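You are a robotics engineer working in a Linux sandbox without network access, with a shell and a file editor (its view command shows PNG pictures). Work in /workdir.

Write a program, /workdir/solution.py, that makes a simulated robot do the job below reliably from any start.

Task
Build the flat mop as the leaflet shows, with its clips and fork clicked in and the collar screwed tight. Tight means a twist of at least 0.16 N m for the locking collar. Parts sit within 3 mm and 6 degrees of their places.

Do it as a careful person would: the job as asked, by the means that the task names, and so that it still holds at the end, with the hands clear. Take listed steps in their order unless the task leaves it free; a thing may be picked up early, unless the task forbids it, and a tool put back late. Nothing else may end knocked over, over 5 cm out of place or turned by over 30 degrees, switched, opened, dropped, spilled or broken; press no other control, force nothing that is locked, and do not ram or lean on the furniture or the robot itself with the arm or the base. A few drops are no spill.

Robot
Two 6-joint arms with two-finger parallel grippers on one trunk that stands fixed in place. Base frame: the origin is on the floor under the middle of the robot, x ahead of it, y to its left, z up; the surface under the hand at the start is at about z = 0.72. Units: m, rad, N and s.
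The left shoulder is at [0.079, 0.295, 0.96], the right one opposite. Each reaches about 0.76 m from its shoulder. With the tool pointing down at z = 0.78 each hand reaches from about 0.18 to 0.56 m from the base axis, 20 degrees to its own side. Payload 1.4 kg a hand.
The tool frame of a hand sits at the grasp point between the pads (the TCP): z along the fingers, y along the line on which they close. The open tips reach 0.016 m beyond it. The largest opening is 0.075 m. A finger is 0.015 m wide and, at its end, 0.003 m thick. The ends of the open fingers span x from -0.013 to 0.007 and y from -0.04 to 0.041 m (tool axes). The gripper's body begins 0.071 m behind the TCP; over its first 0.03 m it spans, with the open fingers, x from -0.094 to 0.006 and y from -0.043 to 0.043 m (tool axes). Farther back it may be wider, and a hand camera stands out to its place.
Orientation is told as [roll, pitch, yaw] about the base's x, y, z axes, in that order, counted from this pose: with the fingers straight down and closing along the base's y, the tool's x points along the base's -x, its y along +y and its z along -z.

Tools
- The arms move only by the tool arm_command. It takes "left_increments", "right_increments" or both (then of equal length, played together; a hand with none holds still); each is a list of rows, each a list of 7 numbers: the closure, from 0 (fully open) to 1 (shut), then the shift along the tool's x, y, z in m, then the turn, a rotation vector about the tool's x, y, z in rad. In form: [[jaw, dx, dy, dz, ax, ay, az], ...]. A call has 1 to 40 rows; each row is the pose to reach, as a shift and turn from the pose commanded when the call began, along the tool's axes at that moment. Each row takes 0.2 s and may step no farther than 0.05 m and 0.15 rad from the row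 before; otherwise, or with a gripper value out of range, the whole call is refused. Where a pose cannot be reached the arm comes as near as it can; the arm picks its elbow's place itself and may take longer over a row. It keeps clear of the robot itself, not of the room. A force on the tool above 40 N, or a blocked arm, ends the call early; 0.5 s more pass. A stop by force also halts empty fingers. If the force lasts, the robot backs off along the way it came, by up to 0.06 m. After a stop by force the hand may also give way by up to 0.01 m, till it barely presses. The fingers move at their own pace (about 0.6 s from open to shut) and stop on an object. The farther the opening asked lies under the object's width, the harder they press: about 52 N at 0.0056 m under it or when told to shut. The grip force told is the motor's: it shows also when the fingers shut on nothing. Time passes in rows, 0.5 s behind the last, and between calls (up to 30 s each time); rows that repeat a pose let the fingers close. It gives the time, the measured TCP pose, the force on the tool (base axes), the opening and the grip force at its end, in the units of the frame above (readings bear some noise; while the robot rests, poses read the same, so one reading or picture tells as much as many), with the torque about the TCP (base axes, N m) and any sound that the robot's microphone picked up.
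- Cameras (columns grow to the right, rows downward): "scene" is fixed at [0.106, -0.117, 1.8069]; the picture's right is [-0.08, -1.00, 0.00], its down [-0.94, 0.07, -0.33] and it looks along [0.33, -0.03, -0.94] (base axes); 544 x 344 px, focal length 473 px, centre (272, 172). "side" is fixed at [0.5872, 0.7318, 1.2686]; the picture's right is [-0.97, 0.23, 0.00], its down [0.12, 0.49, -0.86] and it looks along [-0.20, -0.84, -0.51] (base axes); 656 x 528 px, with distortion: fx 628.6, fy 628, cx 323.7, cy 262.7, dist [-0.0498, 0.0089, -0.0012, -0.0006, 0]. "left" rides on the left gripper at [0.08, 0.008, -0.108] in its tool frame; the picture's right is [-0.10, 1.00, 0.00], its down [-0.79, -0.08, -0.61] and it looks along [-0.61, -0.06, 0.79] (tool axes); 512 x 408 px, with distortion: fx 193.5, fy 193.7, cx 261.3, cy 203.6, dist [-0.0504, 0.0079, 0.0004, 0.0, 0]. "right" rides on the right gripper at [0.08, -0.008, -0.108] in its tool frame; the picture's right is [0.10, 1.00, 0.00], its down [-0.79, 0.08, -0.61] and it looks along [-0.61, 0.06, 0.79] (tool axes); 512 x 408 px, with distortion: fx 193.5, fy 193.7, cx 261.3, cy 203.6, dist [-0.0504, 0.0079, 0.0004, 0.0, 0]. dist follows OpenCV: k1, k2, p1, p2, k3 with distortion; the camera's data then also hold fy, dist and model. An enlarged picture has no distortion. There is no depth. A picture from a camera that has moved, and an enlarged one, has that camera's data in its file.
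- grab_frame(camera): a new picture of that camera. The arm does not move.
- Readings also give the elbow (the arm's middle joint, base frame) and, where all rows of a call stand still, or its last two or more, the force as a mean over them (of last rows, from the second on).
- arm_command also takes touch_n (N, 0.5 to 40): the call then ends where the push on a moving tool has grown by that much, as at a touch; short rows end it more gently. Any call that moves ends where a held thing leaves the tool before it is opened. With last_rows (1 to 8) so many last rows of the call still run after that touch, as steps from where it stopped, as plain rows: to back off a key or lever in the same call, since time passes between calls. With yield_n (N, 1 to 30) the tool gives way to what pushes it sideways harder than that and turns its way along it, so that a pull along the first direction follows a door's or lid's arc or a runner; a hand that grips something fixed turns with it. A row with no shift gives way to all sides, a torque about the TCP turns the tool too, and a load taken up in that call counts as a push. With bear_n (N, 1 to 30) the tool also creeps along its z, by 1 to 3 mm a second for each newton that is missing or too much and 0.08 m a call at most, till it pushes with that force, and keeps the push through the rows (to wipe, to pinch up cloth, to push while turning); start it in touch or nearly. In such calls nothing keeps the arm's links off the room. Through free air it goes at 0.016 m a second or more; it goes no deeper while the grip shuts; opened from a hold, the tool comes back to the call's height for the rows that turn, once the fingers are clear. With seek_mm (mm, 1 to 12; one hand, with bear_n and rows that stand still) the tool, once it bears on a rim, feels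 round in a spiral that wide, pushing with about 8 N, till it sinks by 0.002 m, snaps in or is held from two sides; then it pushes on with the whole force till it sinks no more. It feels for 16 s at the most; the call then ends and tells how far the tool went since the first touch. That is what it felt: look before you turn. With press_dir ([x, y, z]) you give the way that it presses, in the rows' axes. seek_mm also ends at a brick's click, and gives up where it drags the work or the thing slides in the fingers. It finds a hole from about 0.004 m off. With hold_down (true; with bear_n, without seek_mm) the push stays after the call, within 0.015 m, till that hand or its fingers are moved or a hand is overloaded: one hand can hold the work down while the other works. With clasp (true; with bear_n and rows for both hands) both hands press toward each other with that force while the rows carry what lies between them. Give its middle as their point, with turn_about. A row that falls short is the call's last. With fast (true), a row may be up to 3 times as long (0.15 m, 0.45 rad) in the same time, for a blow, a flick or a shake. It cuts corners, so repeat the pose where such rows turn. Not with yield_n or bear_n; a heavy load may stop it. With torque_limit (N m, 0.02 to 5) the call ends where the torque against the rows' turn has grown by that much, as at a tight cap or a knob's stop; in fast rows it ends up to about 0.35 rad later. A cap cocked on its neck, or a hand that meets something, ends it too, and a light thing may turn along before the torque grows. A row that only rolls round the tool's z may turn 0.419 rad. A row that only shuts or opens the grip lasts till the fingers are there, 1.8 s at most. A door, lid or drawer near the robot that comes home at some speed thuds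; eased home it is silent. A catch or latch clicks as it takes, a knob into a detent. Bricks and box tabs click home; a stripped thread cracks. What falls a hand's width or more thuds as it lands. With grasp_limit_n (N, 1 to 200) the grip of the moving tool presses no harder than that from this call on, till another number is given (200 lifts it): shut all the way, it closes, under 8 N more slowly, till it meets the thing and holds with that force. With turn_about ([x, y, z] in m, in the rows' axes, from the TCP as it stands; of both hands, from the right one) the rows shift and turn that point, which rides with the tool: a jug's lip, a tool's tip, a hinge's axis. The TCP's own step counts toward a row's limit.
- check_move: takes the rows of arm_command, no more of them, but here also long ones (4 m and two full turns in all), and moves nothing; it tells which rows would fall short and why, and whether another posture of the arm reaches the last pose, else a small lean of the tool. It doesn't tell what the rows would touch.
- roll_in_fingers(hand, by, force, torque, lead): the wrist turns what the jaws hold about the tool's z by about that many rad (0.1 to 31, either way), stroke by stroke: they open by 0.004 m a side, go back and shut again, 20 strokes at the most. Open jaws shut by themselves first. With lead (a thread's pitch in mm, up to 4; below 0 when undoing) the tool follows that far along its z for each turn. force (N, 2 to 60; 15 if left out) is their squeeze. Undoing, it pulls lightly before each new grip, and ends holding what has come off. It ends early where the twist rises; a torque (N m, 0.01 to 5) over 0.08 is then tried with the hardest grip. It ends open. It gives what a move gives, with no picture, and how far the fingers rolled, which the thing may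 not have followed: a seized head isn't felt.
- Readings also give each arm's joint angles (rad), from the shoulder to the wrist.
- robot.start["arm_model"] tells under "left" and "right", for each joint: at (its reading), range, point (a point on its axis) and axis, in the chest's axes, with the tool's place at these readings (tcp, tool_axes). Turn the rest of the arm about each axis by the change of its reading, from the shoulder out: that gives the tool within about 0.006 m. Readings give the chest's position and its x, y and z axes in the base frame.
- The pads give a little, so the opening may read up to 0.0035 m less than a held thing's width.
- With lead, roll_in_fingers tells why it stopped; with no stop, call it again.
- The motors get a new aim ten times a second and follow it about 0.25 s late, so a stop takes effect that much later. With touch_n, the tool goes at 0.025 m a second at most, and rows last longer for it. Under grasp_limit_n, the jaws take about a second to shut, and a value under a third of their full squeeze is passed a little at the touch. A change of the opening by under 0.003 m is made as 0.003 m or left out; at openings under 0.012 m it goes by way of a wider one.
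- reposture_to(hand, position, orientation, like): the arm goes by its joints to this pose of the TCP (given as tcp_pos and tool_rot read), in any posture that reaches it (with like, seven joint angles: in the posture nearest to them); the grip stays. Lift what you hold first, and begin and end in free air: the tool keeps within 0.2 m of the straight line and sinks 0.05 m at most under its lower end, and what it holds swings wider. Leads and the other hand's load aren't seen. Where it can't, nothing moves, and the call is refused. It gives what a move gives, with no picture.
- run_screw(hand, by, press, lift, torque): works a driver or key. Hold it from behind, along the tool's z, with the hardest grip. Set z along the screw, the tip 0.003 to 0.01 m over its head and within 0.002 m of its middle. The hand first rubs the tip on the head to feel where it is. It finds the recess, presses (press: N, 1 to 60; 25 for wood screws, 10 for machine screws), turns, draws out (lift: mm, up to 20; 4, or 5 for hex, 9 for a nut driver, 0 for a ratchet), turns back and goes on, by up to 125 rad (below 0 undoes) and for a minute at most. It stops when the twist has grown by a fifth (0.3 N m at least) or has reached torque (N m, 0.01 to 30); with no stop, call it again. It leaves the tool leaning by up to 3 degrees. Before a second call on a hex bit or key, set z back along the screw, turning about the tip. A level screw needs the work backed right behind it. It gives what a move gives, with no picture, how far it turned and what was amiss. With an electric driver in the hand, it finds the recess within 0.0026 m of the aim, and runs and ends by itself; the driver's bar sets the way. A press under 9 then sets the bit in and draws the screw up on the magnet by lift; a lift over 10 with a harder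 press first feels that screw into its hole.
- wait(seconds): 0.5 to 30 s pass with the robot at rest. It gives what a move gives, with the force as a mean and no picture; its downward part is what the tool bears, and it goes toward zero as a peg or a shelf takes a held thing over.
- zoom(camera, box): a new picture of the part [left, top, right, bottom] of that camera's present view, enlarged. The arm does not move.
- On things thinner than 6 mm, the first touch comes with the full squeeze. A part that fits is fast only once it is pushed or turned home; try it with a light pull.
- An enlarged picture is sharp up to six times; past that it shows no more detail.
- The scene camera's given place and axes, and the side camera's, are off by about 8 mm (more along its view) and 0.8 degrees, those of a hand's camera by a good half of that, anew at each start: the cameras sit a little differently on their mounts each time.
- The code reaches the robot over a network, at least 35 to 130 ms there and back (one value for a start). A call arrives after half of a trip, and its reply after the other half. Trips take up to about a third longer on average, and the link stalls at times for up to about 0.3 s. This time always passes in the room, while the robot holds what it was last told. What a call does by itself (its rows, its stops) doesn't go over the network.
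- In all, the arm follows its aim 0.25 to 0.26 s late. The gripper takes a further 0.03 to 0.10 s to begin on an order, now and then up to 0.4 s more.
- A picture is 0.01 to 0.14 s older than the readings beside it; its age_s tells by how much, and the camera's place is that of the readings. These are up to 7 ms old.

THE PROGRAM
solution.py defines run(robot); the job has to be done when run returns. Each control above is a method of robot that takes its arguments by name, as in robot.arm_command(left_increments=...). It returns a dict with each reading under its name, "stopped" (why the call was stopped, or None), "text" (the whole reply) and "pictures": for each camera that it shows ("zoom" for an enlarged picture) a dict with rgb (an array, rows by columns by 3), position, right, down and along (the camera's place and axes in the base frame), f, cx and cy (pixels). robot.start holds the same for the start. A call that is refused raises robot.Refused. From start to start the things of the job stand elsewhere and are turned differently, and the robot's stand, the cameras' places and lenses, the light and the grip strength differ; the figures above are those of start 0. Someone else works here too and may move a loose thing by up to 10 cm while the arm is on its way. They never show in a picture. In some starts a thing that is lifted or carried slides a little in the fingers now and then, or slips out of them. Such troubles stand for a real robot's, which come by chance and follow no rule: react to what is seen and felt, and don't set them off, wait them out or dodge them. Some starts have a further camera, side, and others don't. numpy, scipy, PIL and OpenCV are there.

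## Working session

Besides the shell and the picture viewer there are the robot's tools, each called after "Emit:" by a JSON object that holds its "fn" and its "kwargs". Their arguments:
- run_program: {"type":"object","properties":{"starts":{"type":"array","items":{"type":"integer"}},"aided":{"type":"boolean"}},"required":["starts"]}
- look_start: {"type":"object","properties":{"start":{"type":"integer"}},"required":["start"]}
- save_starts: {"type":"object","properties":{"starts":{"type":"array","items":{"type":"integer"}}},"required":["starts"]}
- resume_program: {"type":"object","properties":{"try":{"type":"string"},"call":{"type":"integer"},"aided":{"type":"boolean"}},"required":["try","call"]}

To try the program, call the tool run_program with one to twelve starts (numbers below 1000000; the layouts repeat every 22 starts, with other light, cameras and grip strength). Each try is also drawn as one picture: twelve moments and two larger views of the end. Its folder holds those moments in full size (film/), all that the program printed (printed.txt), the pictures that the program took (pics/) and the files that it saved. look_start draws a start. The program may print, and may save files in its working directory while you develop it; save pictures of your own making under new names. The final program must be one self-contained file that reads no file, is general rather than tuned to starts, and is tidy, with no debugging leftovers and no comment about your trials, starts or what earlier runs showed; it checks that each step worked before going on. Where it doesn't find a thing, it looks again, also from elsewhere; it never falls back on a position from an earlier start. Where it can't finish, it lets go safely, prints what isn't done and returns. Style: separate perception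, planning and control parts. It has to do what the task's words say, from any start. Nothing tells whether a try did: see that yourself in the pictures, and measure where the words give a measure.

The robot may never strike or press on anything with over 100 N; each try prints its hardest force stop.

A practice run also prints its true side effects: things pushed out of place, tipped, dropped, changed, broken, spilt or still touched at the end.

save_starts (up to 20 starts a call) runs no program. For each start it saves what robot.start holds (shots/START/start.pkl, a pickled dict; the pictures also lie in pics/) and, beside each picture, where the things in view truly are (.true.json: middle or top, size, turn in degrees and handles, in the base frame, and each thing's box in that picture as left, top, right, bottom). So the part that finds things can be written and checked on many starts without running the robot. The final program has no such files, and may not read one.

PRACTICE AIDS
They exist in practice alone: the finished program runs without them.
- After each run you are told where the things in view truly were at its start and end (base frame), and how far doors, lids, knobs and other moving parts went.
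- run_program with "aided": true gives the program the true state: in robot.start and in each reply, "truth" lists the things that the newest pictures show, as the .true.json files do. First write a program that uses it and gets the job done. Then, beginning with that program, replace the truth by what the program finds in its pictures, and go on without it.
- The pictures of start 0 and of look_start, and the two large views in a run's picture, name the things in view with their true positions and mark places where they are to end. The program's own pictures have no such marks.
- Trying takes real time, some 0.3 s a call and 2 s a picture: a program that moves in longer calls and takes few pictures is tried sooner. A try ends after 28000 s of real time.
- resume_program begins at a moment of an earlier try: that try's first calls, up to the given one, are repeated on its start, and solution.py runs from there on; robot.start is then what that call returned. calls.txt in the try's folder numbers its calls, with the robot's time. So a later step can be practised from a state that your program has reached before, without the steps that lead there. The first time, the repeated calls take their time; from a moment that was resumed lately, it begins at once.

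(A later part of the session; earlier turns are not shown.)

View /workdir/view/a.png

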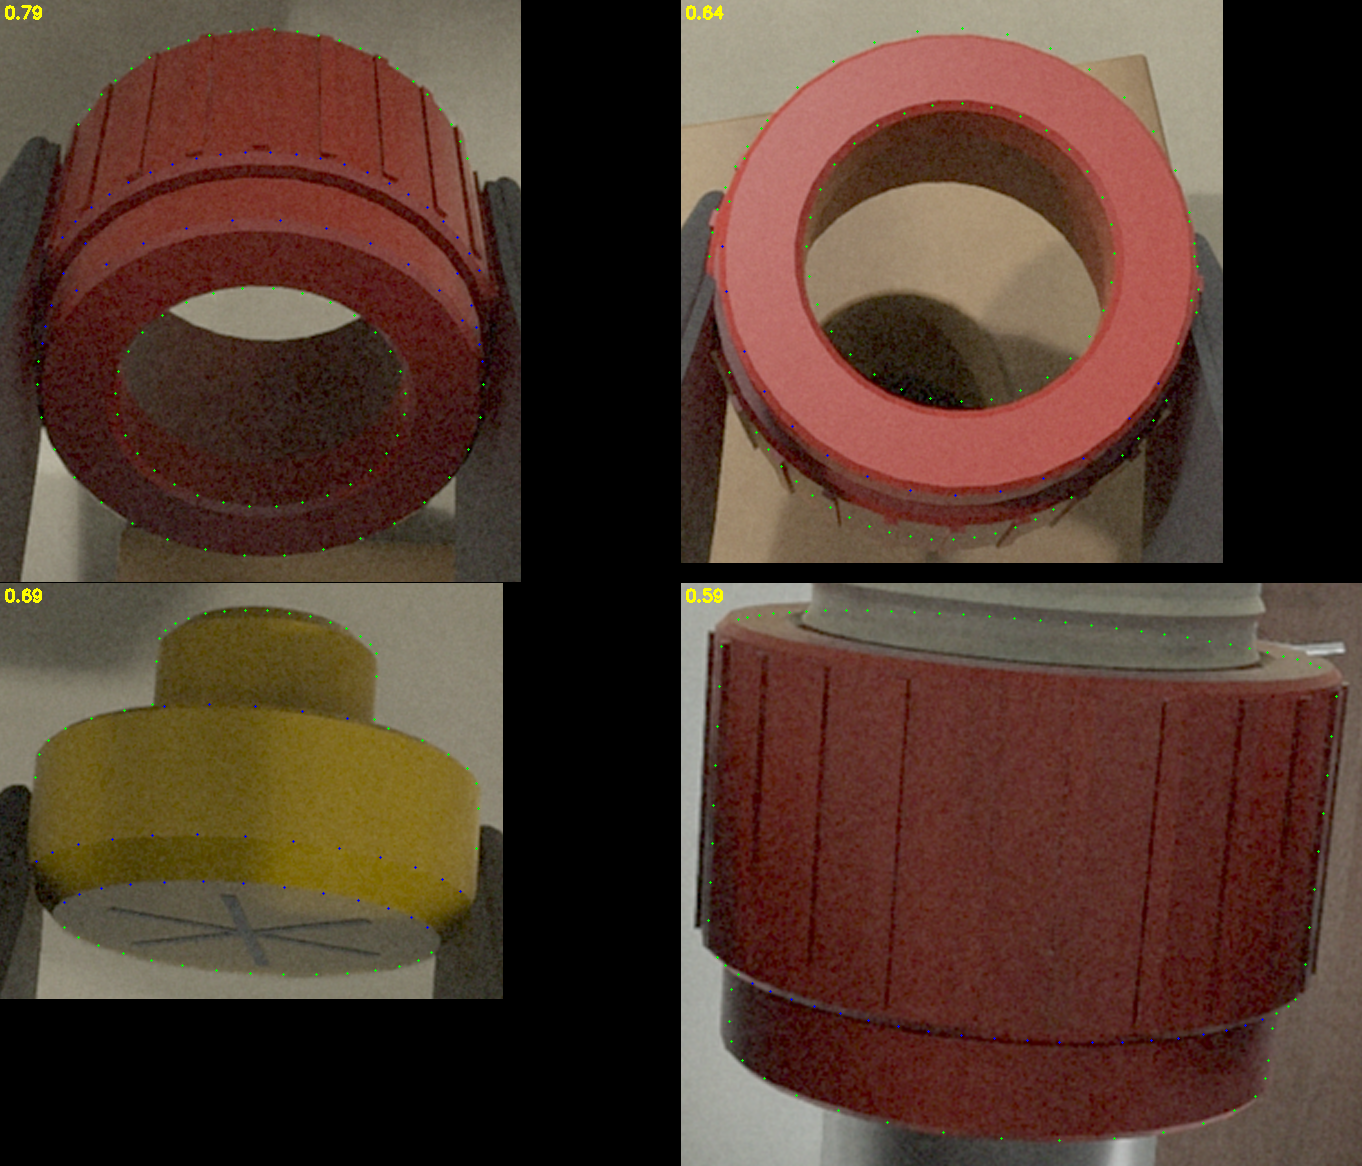

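```bash
cd /workdir; ls; wc -l src/*.py tools/*.py
```

```text
exp.py
pics
runs
shots
solution.py
src
start0
tools
view
   202 src/a_geometry.py
    63 src/b_kinematics.py
   292 src/c_models.py
   279 src/d_perception.py
    67 src/e_calibration.py
   116 src/e_search.py
   218 src/e_vision.py
   142 src/f_planning.py
   186 src/g_transfer.py
   150 src/h_control.py
   207 src/i_worker.py
   105 src/j_main.py
    56 tools/D.py
     6 tools/S.py
     8 tools/build.py
    40 tools/dims.py
    27 tools/kin.py
    45 tools/lab.py
    15 tools/lay.py
    12 tools/mont.py
    32 tools/p1.py
    17 tools/p2.py
   124 tools/pm.py
    16 tools/reach.py
     7 tools/show.py
    53 tools/x_collect.py
   112 tools/x_debug.py
    23 tools/x_exp.py
  2620 total
```

```bash
cd /workdir; cat src/a_geometry.py src/b_kinematics.py
```

```text
"""Builds the flat mop with two arms: clips, fork, socket, pin, tube and collar.

The file has four parts: geometry and part models, perception, planning and control.
Poses are 4 x 4 matrices; units are m, rad, N and s.
"""
import itertools
import re
from dataclasses import dataclass, field
from functools import cached_property

import cv2
import numpy as np
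from scipy.sparse.csgraph import dijkstra
from scipy.spatial import ConvexHull
from scipy.spatial.distance import cdist
from scipy.spatial.transform import Rotation

MM = 1e-3
DEG = np.pi / 180
X, Y, Z = np.eye(3)
TABLE_Z = 0.72


class Trouble(Exception):
    """A step did not work out; the message says how."""


# =============================================================================
# Geometry
# =============================================================================

def unit(v):
    v = np.asarray(v, float)
    return v / np.maximum(np.linalg.norm(v, axis=-1, keepdims=True), 1e-12)


def rot(vector):
    return cv2.Rodrigues(np.asarray(vector, float))[0]


def rotvec(R):
    return Rotation.from_matrix(R).as_rotvec()


def pose(R=None, p=(0, 0, 0)):
    T = np.eye(4)
    if R is not None:
        T[:3, :3] = R
    T[:3, 3] = p
    return T


def shift(v):
    return pose(None, v)


def turn(vector, about=(0, 0, 0)):
    R = rot(vector)
    return pose(R, about - R @ about)


def inv(T):
    return pose(T[:3, :3].T, -T[:3, :3].T @ T[:3, 3])


def apply(T, points):
    return np.asarray(points) @ T[:3, :3].T + T[:3, 3]


def nudge(T, step):
    """T shifted by step[:3] and turned about its own origin by step[3:], in the outer axes."""
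    return pose(rot(step[3:]) @ T[:3, :3], T[:3, 3] + step[:3])


def gap(A, B):
    """The step that nudges A onto B."""
    return np.r_[B[:3, 3] - A[:3, 3], rotvec(B[:3, :3] @ A[:3, :3].T)]


def between(A, B, share):
    return nudge(A, gap(A, B) * share)


def angle(a, b):
    return np.arccos(np.clip(unit(a) @ unit(b), -1, 1))


def wrap(a, period=2 * np.pi):
    return (a + period / 2) % period - period / 2


def ramp(x, low, high):
    return np.clip((x - low) / (high - low), 0, 1)


def heading(v):
    return np.arctan2(v[1], v[0])


def align(a, b):
    """The least rotation that takes direction a onto b."""
    axis = np.cross(a, b)
    if np.linalg.norm(axis) < 1e-9:
        axis = np.cross(a, X if abs(a[0]) < 0.9 else Y)
    return rot(unit(axis) * angle(a, b))


def frame_along(axis, origin=(0, 0, 0)):
    return pose(align(Z, axis), origin)


def transforms(R, p):
    """Poses (..., 4, 4) from rotations (..., 3, 3) and places (..., 3)."""
    T = np.zeros(np.broadcast_shapes(np.shape(R)[:-2], np.shape(p)[:-1]) + (4, 4))
    T[..., :3, :3], T[..., :3, 3], T[..., 3, 3] = R, p, 1
    return T


def spins(axis, angles):
    """Rotations (..., 3, 3) about one axis."""
    K = np.cross(np.eye(3), axis)
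    a = np.asarray(angles, float)[..., None, None]
    return np.eye(3) + np.sin(a) * K + (1 - np.cos(a)) * K @ K


class Solid:
    """A convex body, kept as its corners and its bounding planes."""

    def __init__(self, corners, planes=None):
        self.corners = np.asarray(corners, float)
        if planes is None:
            planes = ConvexHull(self.corners).equations
            planes = planes[np.unique(np.round(planes, 6), axis=0, return_index=True)[1]]
        self.planes = planes
        self.low, self.high = self.corners.min(axis=0), self.corners.max(axis=0)

    def moved(self, T):
        return Solid(apply(T, self.corners), self.planes @ inv(T))

    def grown(self, margin):
        solid = Solid(self.corners, self.planes - (0, 0, 0, margin))
        solid.low, solid.high = self.low - margin, self.high + margin
        return solid

    def crossed(self, eye, points, margin=0.0):
        """Whether the line of sight from eye to each point runs through the body."""
        height = self.planes[:, :3] @ eye + self.planes[:, 3] - margin
        slope = (points - eye) @ self.planes[:, :3].T
        slope[np.abs(slope) < 1e-12] = 1e-12
        at = -height / slope
        enter = np.where(slope < 0, at, 0).max(axis=1)
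        leave = np.where(slope > 0, at, 1).min(axis=1)
        return np.maximum(enter, 0) < np.minimum(leave, 1)

    def distance(self, points):
        """A lower bound of each point's distance from the body; below zero inside."""
        return (points @ self.planes[:, :3].T + self.planes[:, 3]).max(axis=-1)

    def edges(self):
        """Both ends of every edge and the normals of the two faces that meet in it."""
        hull = ConvexHull(self.corners)
        normals = hull.equations[:, :3]
        face, corner = np.nonzero(hull.neighbors > np.arange(len(normals))[:, None])
        other = hull.neighbors[face, corner]
        bent = (normals[face] * normals[other]).sum(axis=1) < 0.9999
        ends = [self.corners[hull.simplices[face, (corner + k) % 3]][bent] for k in (1, 2)]
        return ends[0], ends[1], normals[face][bent], normals[other][bent]

    def skin(self, spacing):
        """Points spread over the surface about that far apart, with their normals."""
        hull = ConvexHull(self.corners)
        a, b, c = self.corners[hull.simplices].transpose(1, 0, 2)
        area = np.cumsum(np.linalg.norm(np.cross(b - a, c - a), axis=1)) / 2
        k = np.arange(int(area[-1] / spacing**2) + 1) + 0.5
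        face = np.searchsorted(area, k / len(k) * area[-1])
        u, v = np.sqrt(k * 0.7548777 % 1)[:, None], (k * 0.5698403 % 1)[:, None]
        return a[face] * (1 - u) + b[face] * u * (1 - v) + c[face] * u * v, hull.equations[face, :3]

    def cloud(self, spacing):
        return np.vstack([self.corners, self.skin(spacing)[0]])


def hidden(solids, eye, points, margin=0.0):
    """Whether any of the solids lies between the eye and each point."""
    result = np.zeros(len(points), bool)
    for solid in solids:
        result |= solid.crossed(eye, points, margin)
    return result


def box(low, high):
    return Solid(list(itertools.product(*zip(low, high))))


def ring(radius, z, count=32):
    a = (np.arange(count) + 0.5) * 2 * np.pi / count
    return np.c_[radius * np.cos(a), radius * np.sin(a), np.full(count, z)]


def drum(profile, frame=np.eye(4), count=32):
    """A round convex body about the frame's z from (radius, z) pairs."""
    return Solid(apply(frame, np.vstack([ring(r, z, count) for r, z in profile])))


# =============================================================================
# The arms' kinematics
# =============================================================================

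HANDS = ("left", "right")
ARM_BASE = {"left": np.array([0.06, 0.3, 0.96]), "right": np.array([0.06, -0.3, 0.96])}
TOOL_DOWN = np.diag([-1.0, 1.0, -1.0])
SHOULDER_OUT, UPPER_ARM, FOREARM, FOREARM_BEND = 0.02, 0.264, 0.25224, 0.24017
WRIST_LINK = 0.074
WRIST_IN_TOOL = np.array([-0.044, 0.0, -0.1663])
JOINT_AXES = np.array([Z, Y, Y, Y, X, Z])
JOINT_STIFFNESS = np.array([80.0, 80, 80, 12, 12, 12])
JOINT_LOW = np.array([-2.58, -1.535, FOREARM_BEND, -1.535, -1.535, -2.059])
JOINT_HIGH = np.array([2.58, 2.059, 3.054, 1.535, 1.535, 2.059])


def tool_pose(p, yaw=0.0, tilt=0.0):
    """Fingers closing level; a positive tilt points them along the yaw with the camera below."""
    return pose(rot(Z * yaw) @ rot(-Y * tilt) @ TOOL_DOWN, p)


def links(hand, q):
    """The frames (..., 7, 4, 4) behind each of the six joints and at the tool, for angles (..., 6)."""
    offsets = (ARM_BASE[hand], SHOULDER_OUT * X, UPPER_ARM * Z, FOREARM * rot(-Y * FOREARM_BEND)[:, 2],
               WRIST_LINK * Z, 0 * Z)
    frames = [np.eye(4)]
    for k, (offset, axis) in enumerate(zip(offsets, JOINT_AXES)):
        frames.append(frames[-1] @ transforms(spins(axis, q[..., k]), offset))
    return np.stack(frames[1:] + [frames[-1] @ shift(-WRIST_IN_TOOL)], axis=-3)


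def forward(hand, q):
    return links(hand, np.asarray(q))[..., -1, :, :]


def give(hand, q, point, force, torque=0 * Z):
    """By how much the joints' aims must lead them for the hand to exert this force at a point, and this torque."""
    frames = links(hand, q)[:6]
    axes = (frames[:, :3, :3] @ JOINT_AXES[..., None])[..., 0]
    return (axes * (np.cross(point - frames[:, :3, 3], force) + torque)).sum(axis=1) / JOINT_STIFFNESS


def inverse(hand, T):
    """Elbow-up joint angles for poses (..., 4, 4), their least room to a limit, and the spare reach."""
    R = T[..., :3, :3]
    wrist = T[..., :3, 3] + R @ WRIST_IN_TOOL - ARM_BASE[hand]
    q0 = np.arctan2(wrist[..., 1], wrist[..., 0])
    out = np.stack([np.cos(q0), np.sin(q0), 0 * q0], axis=-1)
    side = np.stack([-np.sin(q0), np.cos(q0), 0 * q0], axis=-1)
    lateral = np.einsum("...i,...ij->...j", side, R)
    pitch = wrap(np.arctan2((out * R[..., 2]).sum(-1), R[..., 2, 2]) - 2.4) + 2.4
    r = np.hypot(wrist[..., 0], wrist[..., 1]) - SHOULDER_OUT - WRIST_LINK * np.sin(pitch)
    h = wrist[..., 2] - WRIST_LINK * np.cos(pitch)
    span = np.hypot(r, h)
    bend = np.arccos(np.clip((span**2 - UPPER_ARM**2 - FOREARM**2) / (2 * UPPER_ARM * FOREARM), -1, 1))
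    q1 = np.arctan2(r, h) - np.arctan2(FOREARM * np.sin(bend), UPPER_ARM + FOREARM * np.cos(bend))
    q2 = bend + FOREARM_BEND
    q = np.stack([q0, q1, q2, pitch - q1 - q2, -np.arcsin(np.clip(lateral[..., 2], -1, 1)),
                  np.arctan2(lateral[..., 0], lateral[..., 1])], axis=-1)
    room = np.minimum(q - JOINT_LOW, JOINT_HIGH - q)
    return q, np.delete(room, 2, axis=-1).min(axis=-1), np.minimum(UPPER_ARM + FOREARM - span, span - 0.095)
```

```bash
cd /workdir; cat src/c_models.py
```

```text
# =============================================================================
# Models of the parts and the hands
# =============================================================================

COLOURS = TEAL, YELLOW, RED, DARK, GREY, WOOD, METAL, CLOTH = range(8)
ALONG_X = rot(Y * np.pi / 2)


@dataclass
class Shape:
    """What a camera can see of a rigid thing: convex solids with their colours, their edges and their skin.

    An edge sample has the columns: point, tangent, the normals of its two faces, rounding, colour.
    A skin sample has: point, normal, colour.
    """
    solids: list
    colours: list
    edges: np.ndarray
    skin: np.ndarray

    def moved(self, T):
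        edges, skin = self.edges.copy(), self.skin.copy()
        for samples, vectors in ((edges, 4), (skin, 2)):
            for k in range(vectors):
                samples[:, 3 * k:3 * k + 3] = samples[:, 3 * k:3 * k + 3] @ T[:3, :3].T
            samples[:, :3] += T[:3, 3]
        return Shape([solid.moved(T) for solid in self.solids], self.colours, edges, skin)

    def __add__(self, other):
        return Shape(self.solids + other.solids, self.colours + other.colours,
                     np.vstack([self.edges, other.edges]), np.vstack([self.skin, other.skin]))

    def faceless(self, margin=0.0):
        return Shape([solid.grown(margin) for solid in self.solids], self.colours, self.edges[:0], self.skin[:0])

    @property
    def corners(self):
        return np.vstack([solid.corners for solid in self.solids])


def sample_lines(a, b, spacing):
    """Points along the lines from a to b, and the line that each one belongs to."""
    counts = np.maximum(1, np.round(np.linalg.norm(b - a, axis=1) / spacing)).astype(int)
    line = np.repeat(np.arange(len(a)), counts)
    share = np.concatenate([(np.arange(n) + 0.5) / n for n in counts])
    return a[line] + (b - a)[line] * share[:, None], line


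def body(colour, solids, rounding=0.8 * MM, spacing=2.5 * MM):
    edges, skin = [], []
    for solid in solids:
        a, b, left, right = solid.edges()
        points, line = sample_lines(a, b, spacing)
        left, right = left[line], right[line]
        core = points - rounding * (left + right) / (1 + np.maximum((left * right).sum(1, keepdims=True), 0))
        edges.append(np.c_[core, unit(b - a)[line], left, right, np.tile([rounding, colour], (len(line), 1))])
        points, normals = solid.skin(1.6 * spacing)
        skin.append(np.c_[points, normals, np.full(len(points), colour)])
    return Shape(list(solids), [colour] * len(solids), np.vstack(edges), np.vstack(skin))


def rim(colour, outline, frame, spacing=2.5 * MM):
    """The edge of an opening in the face whose normal is the frame's z."""
    following = np.roll(outline, -1, axis=0)
    points, line = sample_lines(outline, following, spacing)
    edges = np.c_[points, unit(following - outline)[line], np.tile([*Z, *Z, 0, colour], (len(line), 1))]
    return Shape([], [], edges, np.zeros((0, 7))).moved(frame)


def mm(*values):
    return np.array(values, float) * MM


def mm_box(x, y, z):
    return box(*mm(x, y, z).T)


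def mm_drum(*profile, frame=np.eye(4), count=32):
    return drum(mm(*profile), frame, count)


def cross_hole(colour, radius, x, z):
    """The mouth of a hole along x, in the face that looks away from the middle."""
    return rim(colour, ring(radius * MM, 0, 16), pose(rot(Y * np.sign(x) * np.pi / 2), mm(x, 0, z)))


PLATE_TOP = 18 * MM
CLIP_HOLES = mm((95, 23, 0), (95, -23, 0), (-95, 23, 0), (-95, -23, 0))
CLIP_STEM, CLIP_HEIGHT = mm(9, 19)
RECESS_DEPTH, FORK_BASE, FORK_HALF, FORK_HEIGHT, HINGE_HEIGHT = mm(9, 14.3, 21.5, 43.8, 32.8)
SOCKET_HEIGHT, SOCKET_BORE, SOCKET_THREAD = mm(78, 40, 17.5)
PIN_LENGTH, TUBE_LENGTH, COLLAR_HEIGHT, STAND_HEIGHT, STAND_FLOOR = mm(46, 212, 27, 50, 8)
COLLAR_GRIP, COLLAR_WIDTH = mm(11, 39)


def plate_shape():
    corners = [ring(12.2 * MM, z * MM) + mm(x, y, 0) for x in (-117.5, 117.5) for y in (-35.2, 35.2) for z in (0, -11.5)]
    shape = body(TEAL, [Solid(np.vstack(corners))], 0.3 * MM, 4 * MM)
    for hole in CLIP_HOLES:
        shape += rim(TEAL, ring(7.9 * MM, 0, 16), shift(hole))
    recess = mm((22.5, 17.5, 0), (-22.5, 17.5, 0), (-22.5, -17.5, 0), (22.5, -17.5, 0))
    shape += rim(TEAL, recess, np.eye(4), 4 * MM)
    cloth = mm_box((-135, 135), (-52.5, 52.5), (-18, -12.5))
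    return shape + Shape([cloth], [CLOTH], shape.edges[:0], shape.skin[:0])


def clip_shape():
    return body(YELLOW, [mm_drum((7.1, 0.4), (7.1, 9)), mm_drum((14, 9), (14, 16.8), (12, 19))], 0.2 * MM)


def fork_shape():
    solids = [mm_box((-21.5, 21.5), (-16.4, 16.4), (0, 14.3))]
    holes = []
    for side in (-1, 1):
        top = [(10.9 * np.cos(a), 32.9 + 10.9 * np.sin(a)) for a in np.linspace(0, np.pi, 11)]
        profile = top + [(-10.9, 14.3), (10.9, 14.3)]
        solids.append(Solid(mm(*[(side * x, y, z) for x in (12.5, 21.6) for y, z in profile])))
        solids.append(mm_box((-12.6, 12.6), (side * 13.8, side * 16.6), (14.3, 19.5)))
        outer = cross_hole(DARK, 3.7, 21.6, 32.8)
        holes += [outer.moved(turn(Z * np.pi * (side < 0))), outer.moved(turn(Z * np.pi * (side < 0)) @ shift(mm(-34.1, 0, 0)))]
    return sum(holes, body(DARK, solids))


def socket_shape():
    shape = body(GREY, [mm_box((-11.8, 11.8), (-11, 11), (0, 33.4)), mm_drum((16, 33.4), (16, 60.3)),
                        mm_drum((14.15, 60.3), (14.15, 78))], 0.5 * MM)
    shape += rim(GREY, ring(11.5 * MM, 0), shift(Z * SOCKET_HEIGHT))
    return shape + cross_hole(GREY, 3.2, 11.8, 18.2) + cross_hole(GREY, 3.2, -11.8, 18.2)


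def pin_shape():
    shaft = mm_drum((2.45, 0), (2.45, 43.6), (0.8, 46), frame=pose(ALONG_X), count=16)
    return body(RED, [mm_box((-23.8, 0), (-7.9, 7.9), (-7.9, 7.9))], 1.5 * MM, 2 * MM) + body(RED, [shaft], 0, 2 * MM)


def tube_shape():
    return (body(METAL, [mm_drum((11, 0), (11, 190))], 0.3 * MM, 4 * MM)
            + body(DARK, [mm_drum((8, 190), (8, 210), (6.5, 212))], 0.3 * MM))


def collar_shape():
    shape = body(RED, [mm_drum((19.7, 0), (19.7, 20.4)), mm_drum((18, 20.4), (18, 27))], 0.4 * MM)
    return (shape + rim(RED, ring(11.7 * MM, 0), shift(Z * COLLAR_HEIGHT))
            + rim(RED, ring(14.7 * MM, 0), turn(X * np.pi)))


def stand_shape():
    return body(WOOD, [mm_box((-35, 35), (-35, 35), (0, 50))], 0.3 * MM, 4 * MM)


def leaflet_shape():
    """The leaning sheet with its large picture of the plate, which lies over the origin."""
    def sheet(colour, sides, ends, lift):
        return body(colour, [Solid(mm(*[(0.516 * s - 24 - lift + d, y, 0.855 * s) for s in ends for y in sides
                                        for d in (0, 0.5)]))], 0, 8 * MM)

    prop = Solid(mm(*[(x, y, z) for x, z in ((-23, 0), (137, 265), (170, 0)) for y in (-108, 312)]))
    paper, picture = sheet(CLOTH, (-108, 312), (0, 310), 0), sheet(TEAL, (-86, 86), (14, 80), 1)
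    return picture + Shape([prop], [CLOTH], paper.edges, paper.skin[::12])


FINGER_TIP = mm((5.8, 16, 2.8), (-5.3, 16, 1.7), (-21.5, -3, 3.8), (5.7, -3, 6.3))
FINGER_MIDDLE = mm((5.7, -3, 6.3), (-21.5, -3, 3.8), (-43, -30, 15), (6, -30, 17))
FINGER_ROOT = mm((6, -30, 17), (-43, -30, 15), (-94, -55, 22), (-94, -66, 22), (7, -66, 22), (7, -55, 22))
FINGERS = [[Solid([(x, side * y, z) for x, z, thickness in profile for y in (0, thickness)])
            for profile in (FINGER_TIP, FINGER_MIDDLE, FINGER_ROOT)] for side in (-1, 1)]
FINGER_REACH, WIDEST = mm(16, 75)
PADS, CAMERA = mm((0, 0, 11), (80, 0, -108))
HAND_BODY = [mm_box((-94, 6), (-43, 43), (-87, -58)), mm_box((-94, -70), (-20, 20), (-110, -87)),
             mm_drum((30, -190), (30, -87), frame=shift(mm(-44, 0, 0)), count=12),
             mm_box((-14, 78), (-12, 12), (-130, -114)),
             mm_box((-16, 16), (-23, 23), (-14, 14)).moved(pose(rot(-Y * 37 * DEG), mm(91, 0, -121)))]
FINGER_CLOUDS = [np.vstack([solid.cloud(9 * MM) for solid in finger]) for finger in FINGERS]
BODY_CLOUD = np.vstack([solid.cloud(14 * MM) for solid in HAND_BODY])


def finger_solids(width):
    return [solid.moved(shift(Y * side * width / 2)) for side, finger in zip((-1, 1), FINGERS) for solid in finger]


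def hand_cloud(width):
    return np.vstack([BODY_CLOUD, FINGER_CLOUDS[0] - Y * width / 2, FINGER_CLOUDS[1] + Y * width / 2])


def fingertips_shape(width):
    shape = body(DARK, finger_solids(width)[::3], 0, 1.2 * MM)
    shape.edges = shape.edges[shape.edges[:, 2] > FINGER_TIP[:, 1].min() + 0.5 * MM]
    return shape


def resting(shape, R):
    """The pose in which the shape, turned by R, lies on the table over the origin."""
    corners = shape.corners @ R.T
    middle = (corners.min(axis=0) + corners.max(axis=0)) / 2
    return pose(R, (-middle[0], -middle[1], TABLE_Z - corners[:, 2].min()))


@dataclass
class Grasp:
    """The tool's pose in a part's frame, the part's width between the pads, and how much less it is liked."""
    tool: np.ndarray
    width: float
    cost: float = 0.0


def pinches(point, axis, width, cost=0.0, short=0.0):
    """Grasps of a point of a part along a closing axis, from every side; the pads may stop short of it (all in mm)."""
    R = align(Y, axis) @ spins(Y, np.arange(0, 360, 3.75) * DEG)
    return [Grasp(T, width * MM, cost) for T in transforms(R, mm(*point) - R @ (PADS + short * MM * Z))]


@dataclass(eq=False)
class Kind:
    """A kind of part: its shape, how it can lie on the table and how it can be held.

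    Its first rest is the usual one. It looks the same after a turn by the period about its z (0: any turn).
    """
    name: str
    shape: Shape
    colour: int
    period: float
    rests: list
    grasps: list = field(default_factory=list)
    centred: bool = True

    def __post_init__(self):
        self.rests = [resting(self.shape, rot(vector)) if self.centred else shift(TABLE_Z * Z) for vector in self.rests]
        corners = self.shape.corners
        self.middle = (corners.min(axis=0) + corners.max(axis=0)) / 2
        self.radius = np.linalg.norm(corners - self.middle, axis=1).max()
        self.hull = Solid(corners)
        self.cloud = np.vstack([solid.cloud(10 * MM) for solid in self.shape.solids])
        self.twins = transforms(spins(Z, np.arange(0, 6.28, self.period or 15 * DEG)), 0 * Z)
        self.grasps = [grasp for grasp in self.grasps if min(
            solid.distance(apply(grasp.tool, BODY_CLOUD)).min() for solid in self.shape.solids) > 8 * MM]

    def twin_near(self, T, other):
        """The pose that looks like T and is turned least from the other."""
        R = T[:3, :3].T @ other[:3, :3]
        spin = np.arctan2(R[1, 0] - R[0, 1], R[0, 0] + R[1, 1])
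        return T @ turn(Z * (spin - wrap(spin, self.period) if self.period else spin))


UPRIGHT, ON_SIDE, ON_END, UPSIDE_DOWN = 0 * X, X * np.pi / 2, Y * np.pi / 2, X * np.pi
PLATE = Kind("plate", plate_shape(), TEAL, np.pi, [UPRIGHT])
LEAFLET = Kind("leaflet", leaflet_shape(), TEAL, 2 * np.pi, [UPRIGHT], centred=False)
STAND = Kind("stand", stand_shape(), WOOD, np.pi / 2, [UPRIGHT])
CLIP = Kind("clip", clip_shape(), YELLOW, 0, [UPRIGHT, UPSIDE_DOWN, ON_SIDE, X * 52.7 * DEG],
            pinches((0, 0, 17.5), Y, 28) + pinches((0, 0, 19), Y, 28, 0.3))
FORK = Kind("fork", fork_shape(), DARK, np.pi, [ON_SIDE, UPRIGHT, ON_END],
            pinches((0, 0, 27), X, 43) + pinches((17, 0, 22), Z, 44, 2) + pinches((17, 0, 22), -Z, 44, 2))
SOCKET = Kind("socket", socket_shape(), GREY, np.pi, [UPRIGHT, UPSIDE_DOWN, ON_SIDE, ON_END],
              [grasp for a in range(0, 180, 30) for grasp in pinches((0, 0, 47), rot(Z * a * DEG) @ X, 32)])
PIN = Kind("pin", pin_shape(), RED, 2 * np.pi, [UPRIGHT],
           [grasp for sign in (1, -1) for grasp in pinches((-14, 0, 2), sign * Y, 16) + pinches((-12, 0, 0), sign * X, 24, 4, 9)])
TUBE = Kind("tube", tube_shape(), METAL, 0, [ON_SIDE],
            pinches((0, 0, 100), Y, 22) + pinches((0, 0, 135), Y, 22, 0.3) + pinches((0, 0, 170), Y, 22, 0.6))
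COLLAR = Kind("collar", collar_shape(), RED, 0, [UPRIGHT, UPSIDE_DOWN, ON_SIDE], pinches((0, 0, 11), Y, 39))


def thumbs(point, way, yaws, width=0):
    """Poses of the tool whose fingertips, that far apart, push a point of a part along a way (mm and degrees)."""
    R = (spins(Z, np.array(yaws) * DEG)[:, None] @ TOOL_DOWN @ spins(Y, np.arange(-50, 51, 5) * DEG)).reshape(-1, 3, 3)
    tips = mm(*itertools.product((-5.5, 5.5), (-3, 3), (0,)), *itertools.product((-12, 5.5), (-4, 4), (-8,)))
    places = mm(*point) - np.outer((way @ R @ tips.T).max(axis=1), way) - R @ (FINGER_REACH * Z)
    return [Grasp(T, width * MM) for T in transforms(R, places)]


@dataclass
class Step:
    """A step of the leaflet: the part's seats in the plate's frame, the way in (in its own axes) and how deep.

    A part that may need a last push also has the ways to give it one.
    """
    kind: Kind
    seats: list
    way: np.ndarray
    depth: float
    presses: list = ()


FORK_SEAT = shift(-RECESS_DEPTH * Z)
SOCKET_SEAT = FORK_SEAT @ shift(FORK_BASE * Z)
TUBE_SEAT = SOCKET_SEAT @ shift((SOCKET_HEIGHT - SOCKET_BORE) * Z)
COLLAR_SEAT = SOCKET_SEAT @ shift((SOCKET_HEIGHT - SOCKET_THREAD) * Z)
PIN_SEATS = [turn(Z * a) @ FORK_SEAT @ shift((-FORK_HALF, 0, HINGE_HEIGHT)) for a in (0, np.pi)]
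STEPS = [Step(CLIP, [shift(hole - CLIP_STEM * Z) for hole in CLIP_HOLES], -Z, CLIP_STEM, thumbs((0, 0, 19), -Z, [0]))] * 4 + [
    Step(FORK, [FORK_SEAT], -Z, RECESS_DEPTH, thumbs((0, 0, 43.8), -Z, [90], 31)),
    Step(SOCKET, [SOCKET_SEAT], -Z, FORK_HEIGHT - FORK_BASE),
    Step(PIN, PIN_SEATS, X, PIN_LENGTH, thumbs((-23.8, 0, -3), X, range(0, 360, 15))),
    Step(TUBE, [TUBE_SEAT], -Z, SOCKET_BORE),
    Step(COLLAR, [COLLAR_SEAT], -Z, TUBE_SEAT[2, 3] + TUBE_LENGTH - COLLAR_SEAT[2, 3])]
```

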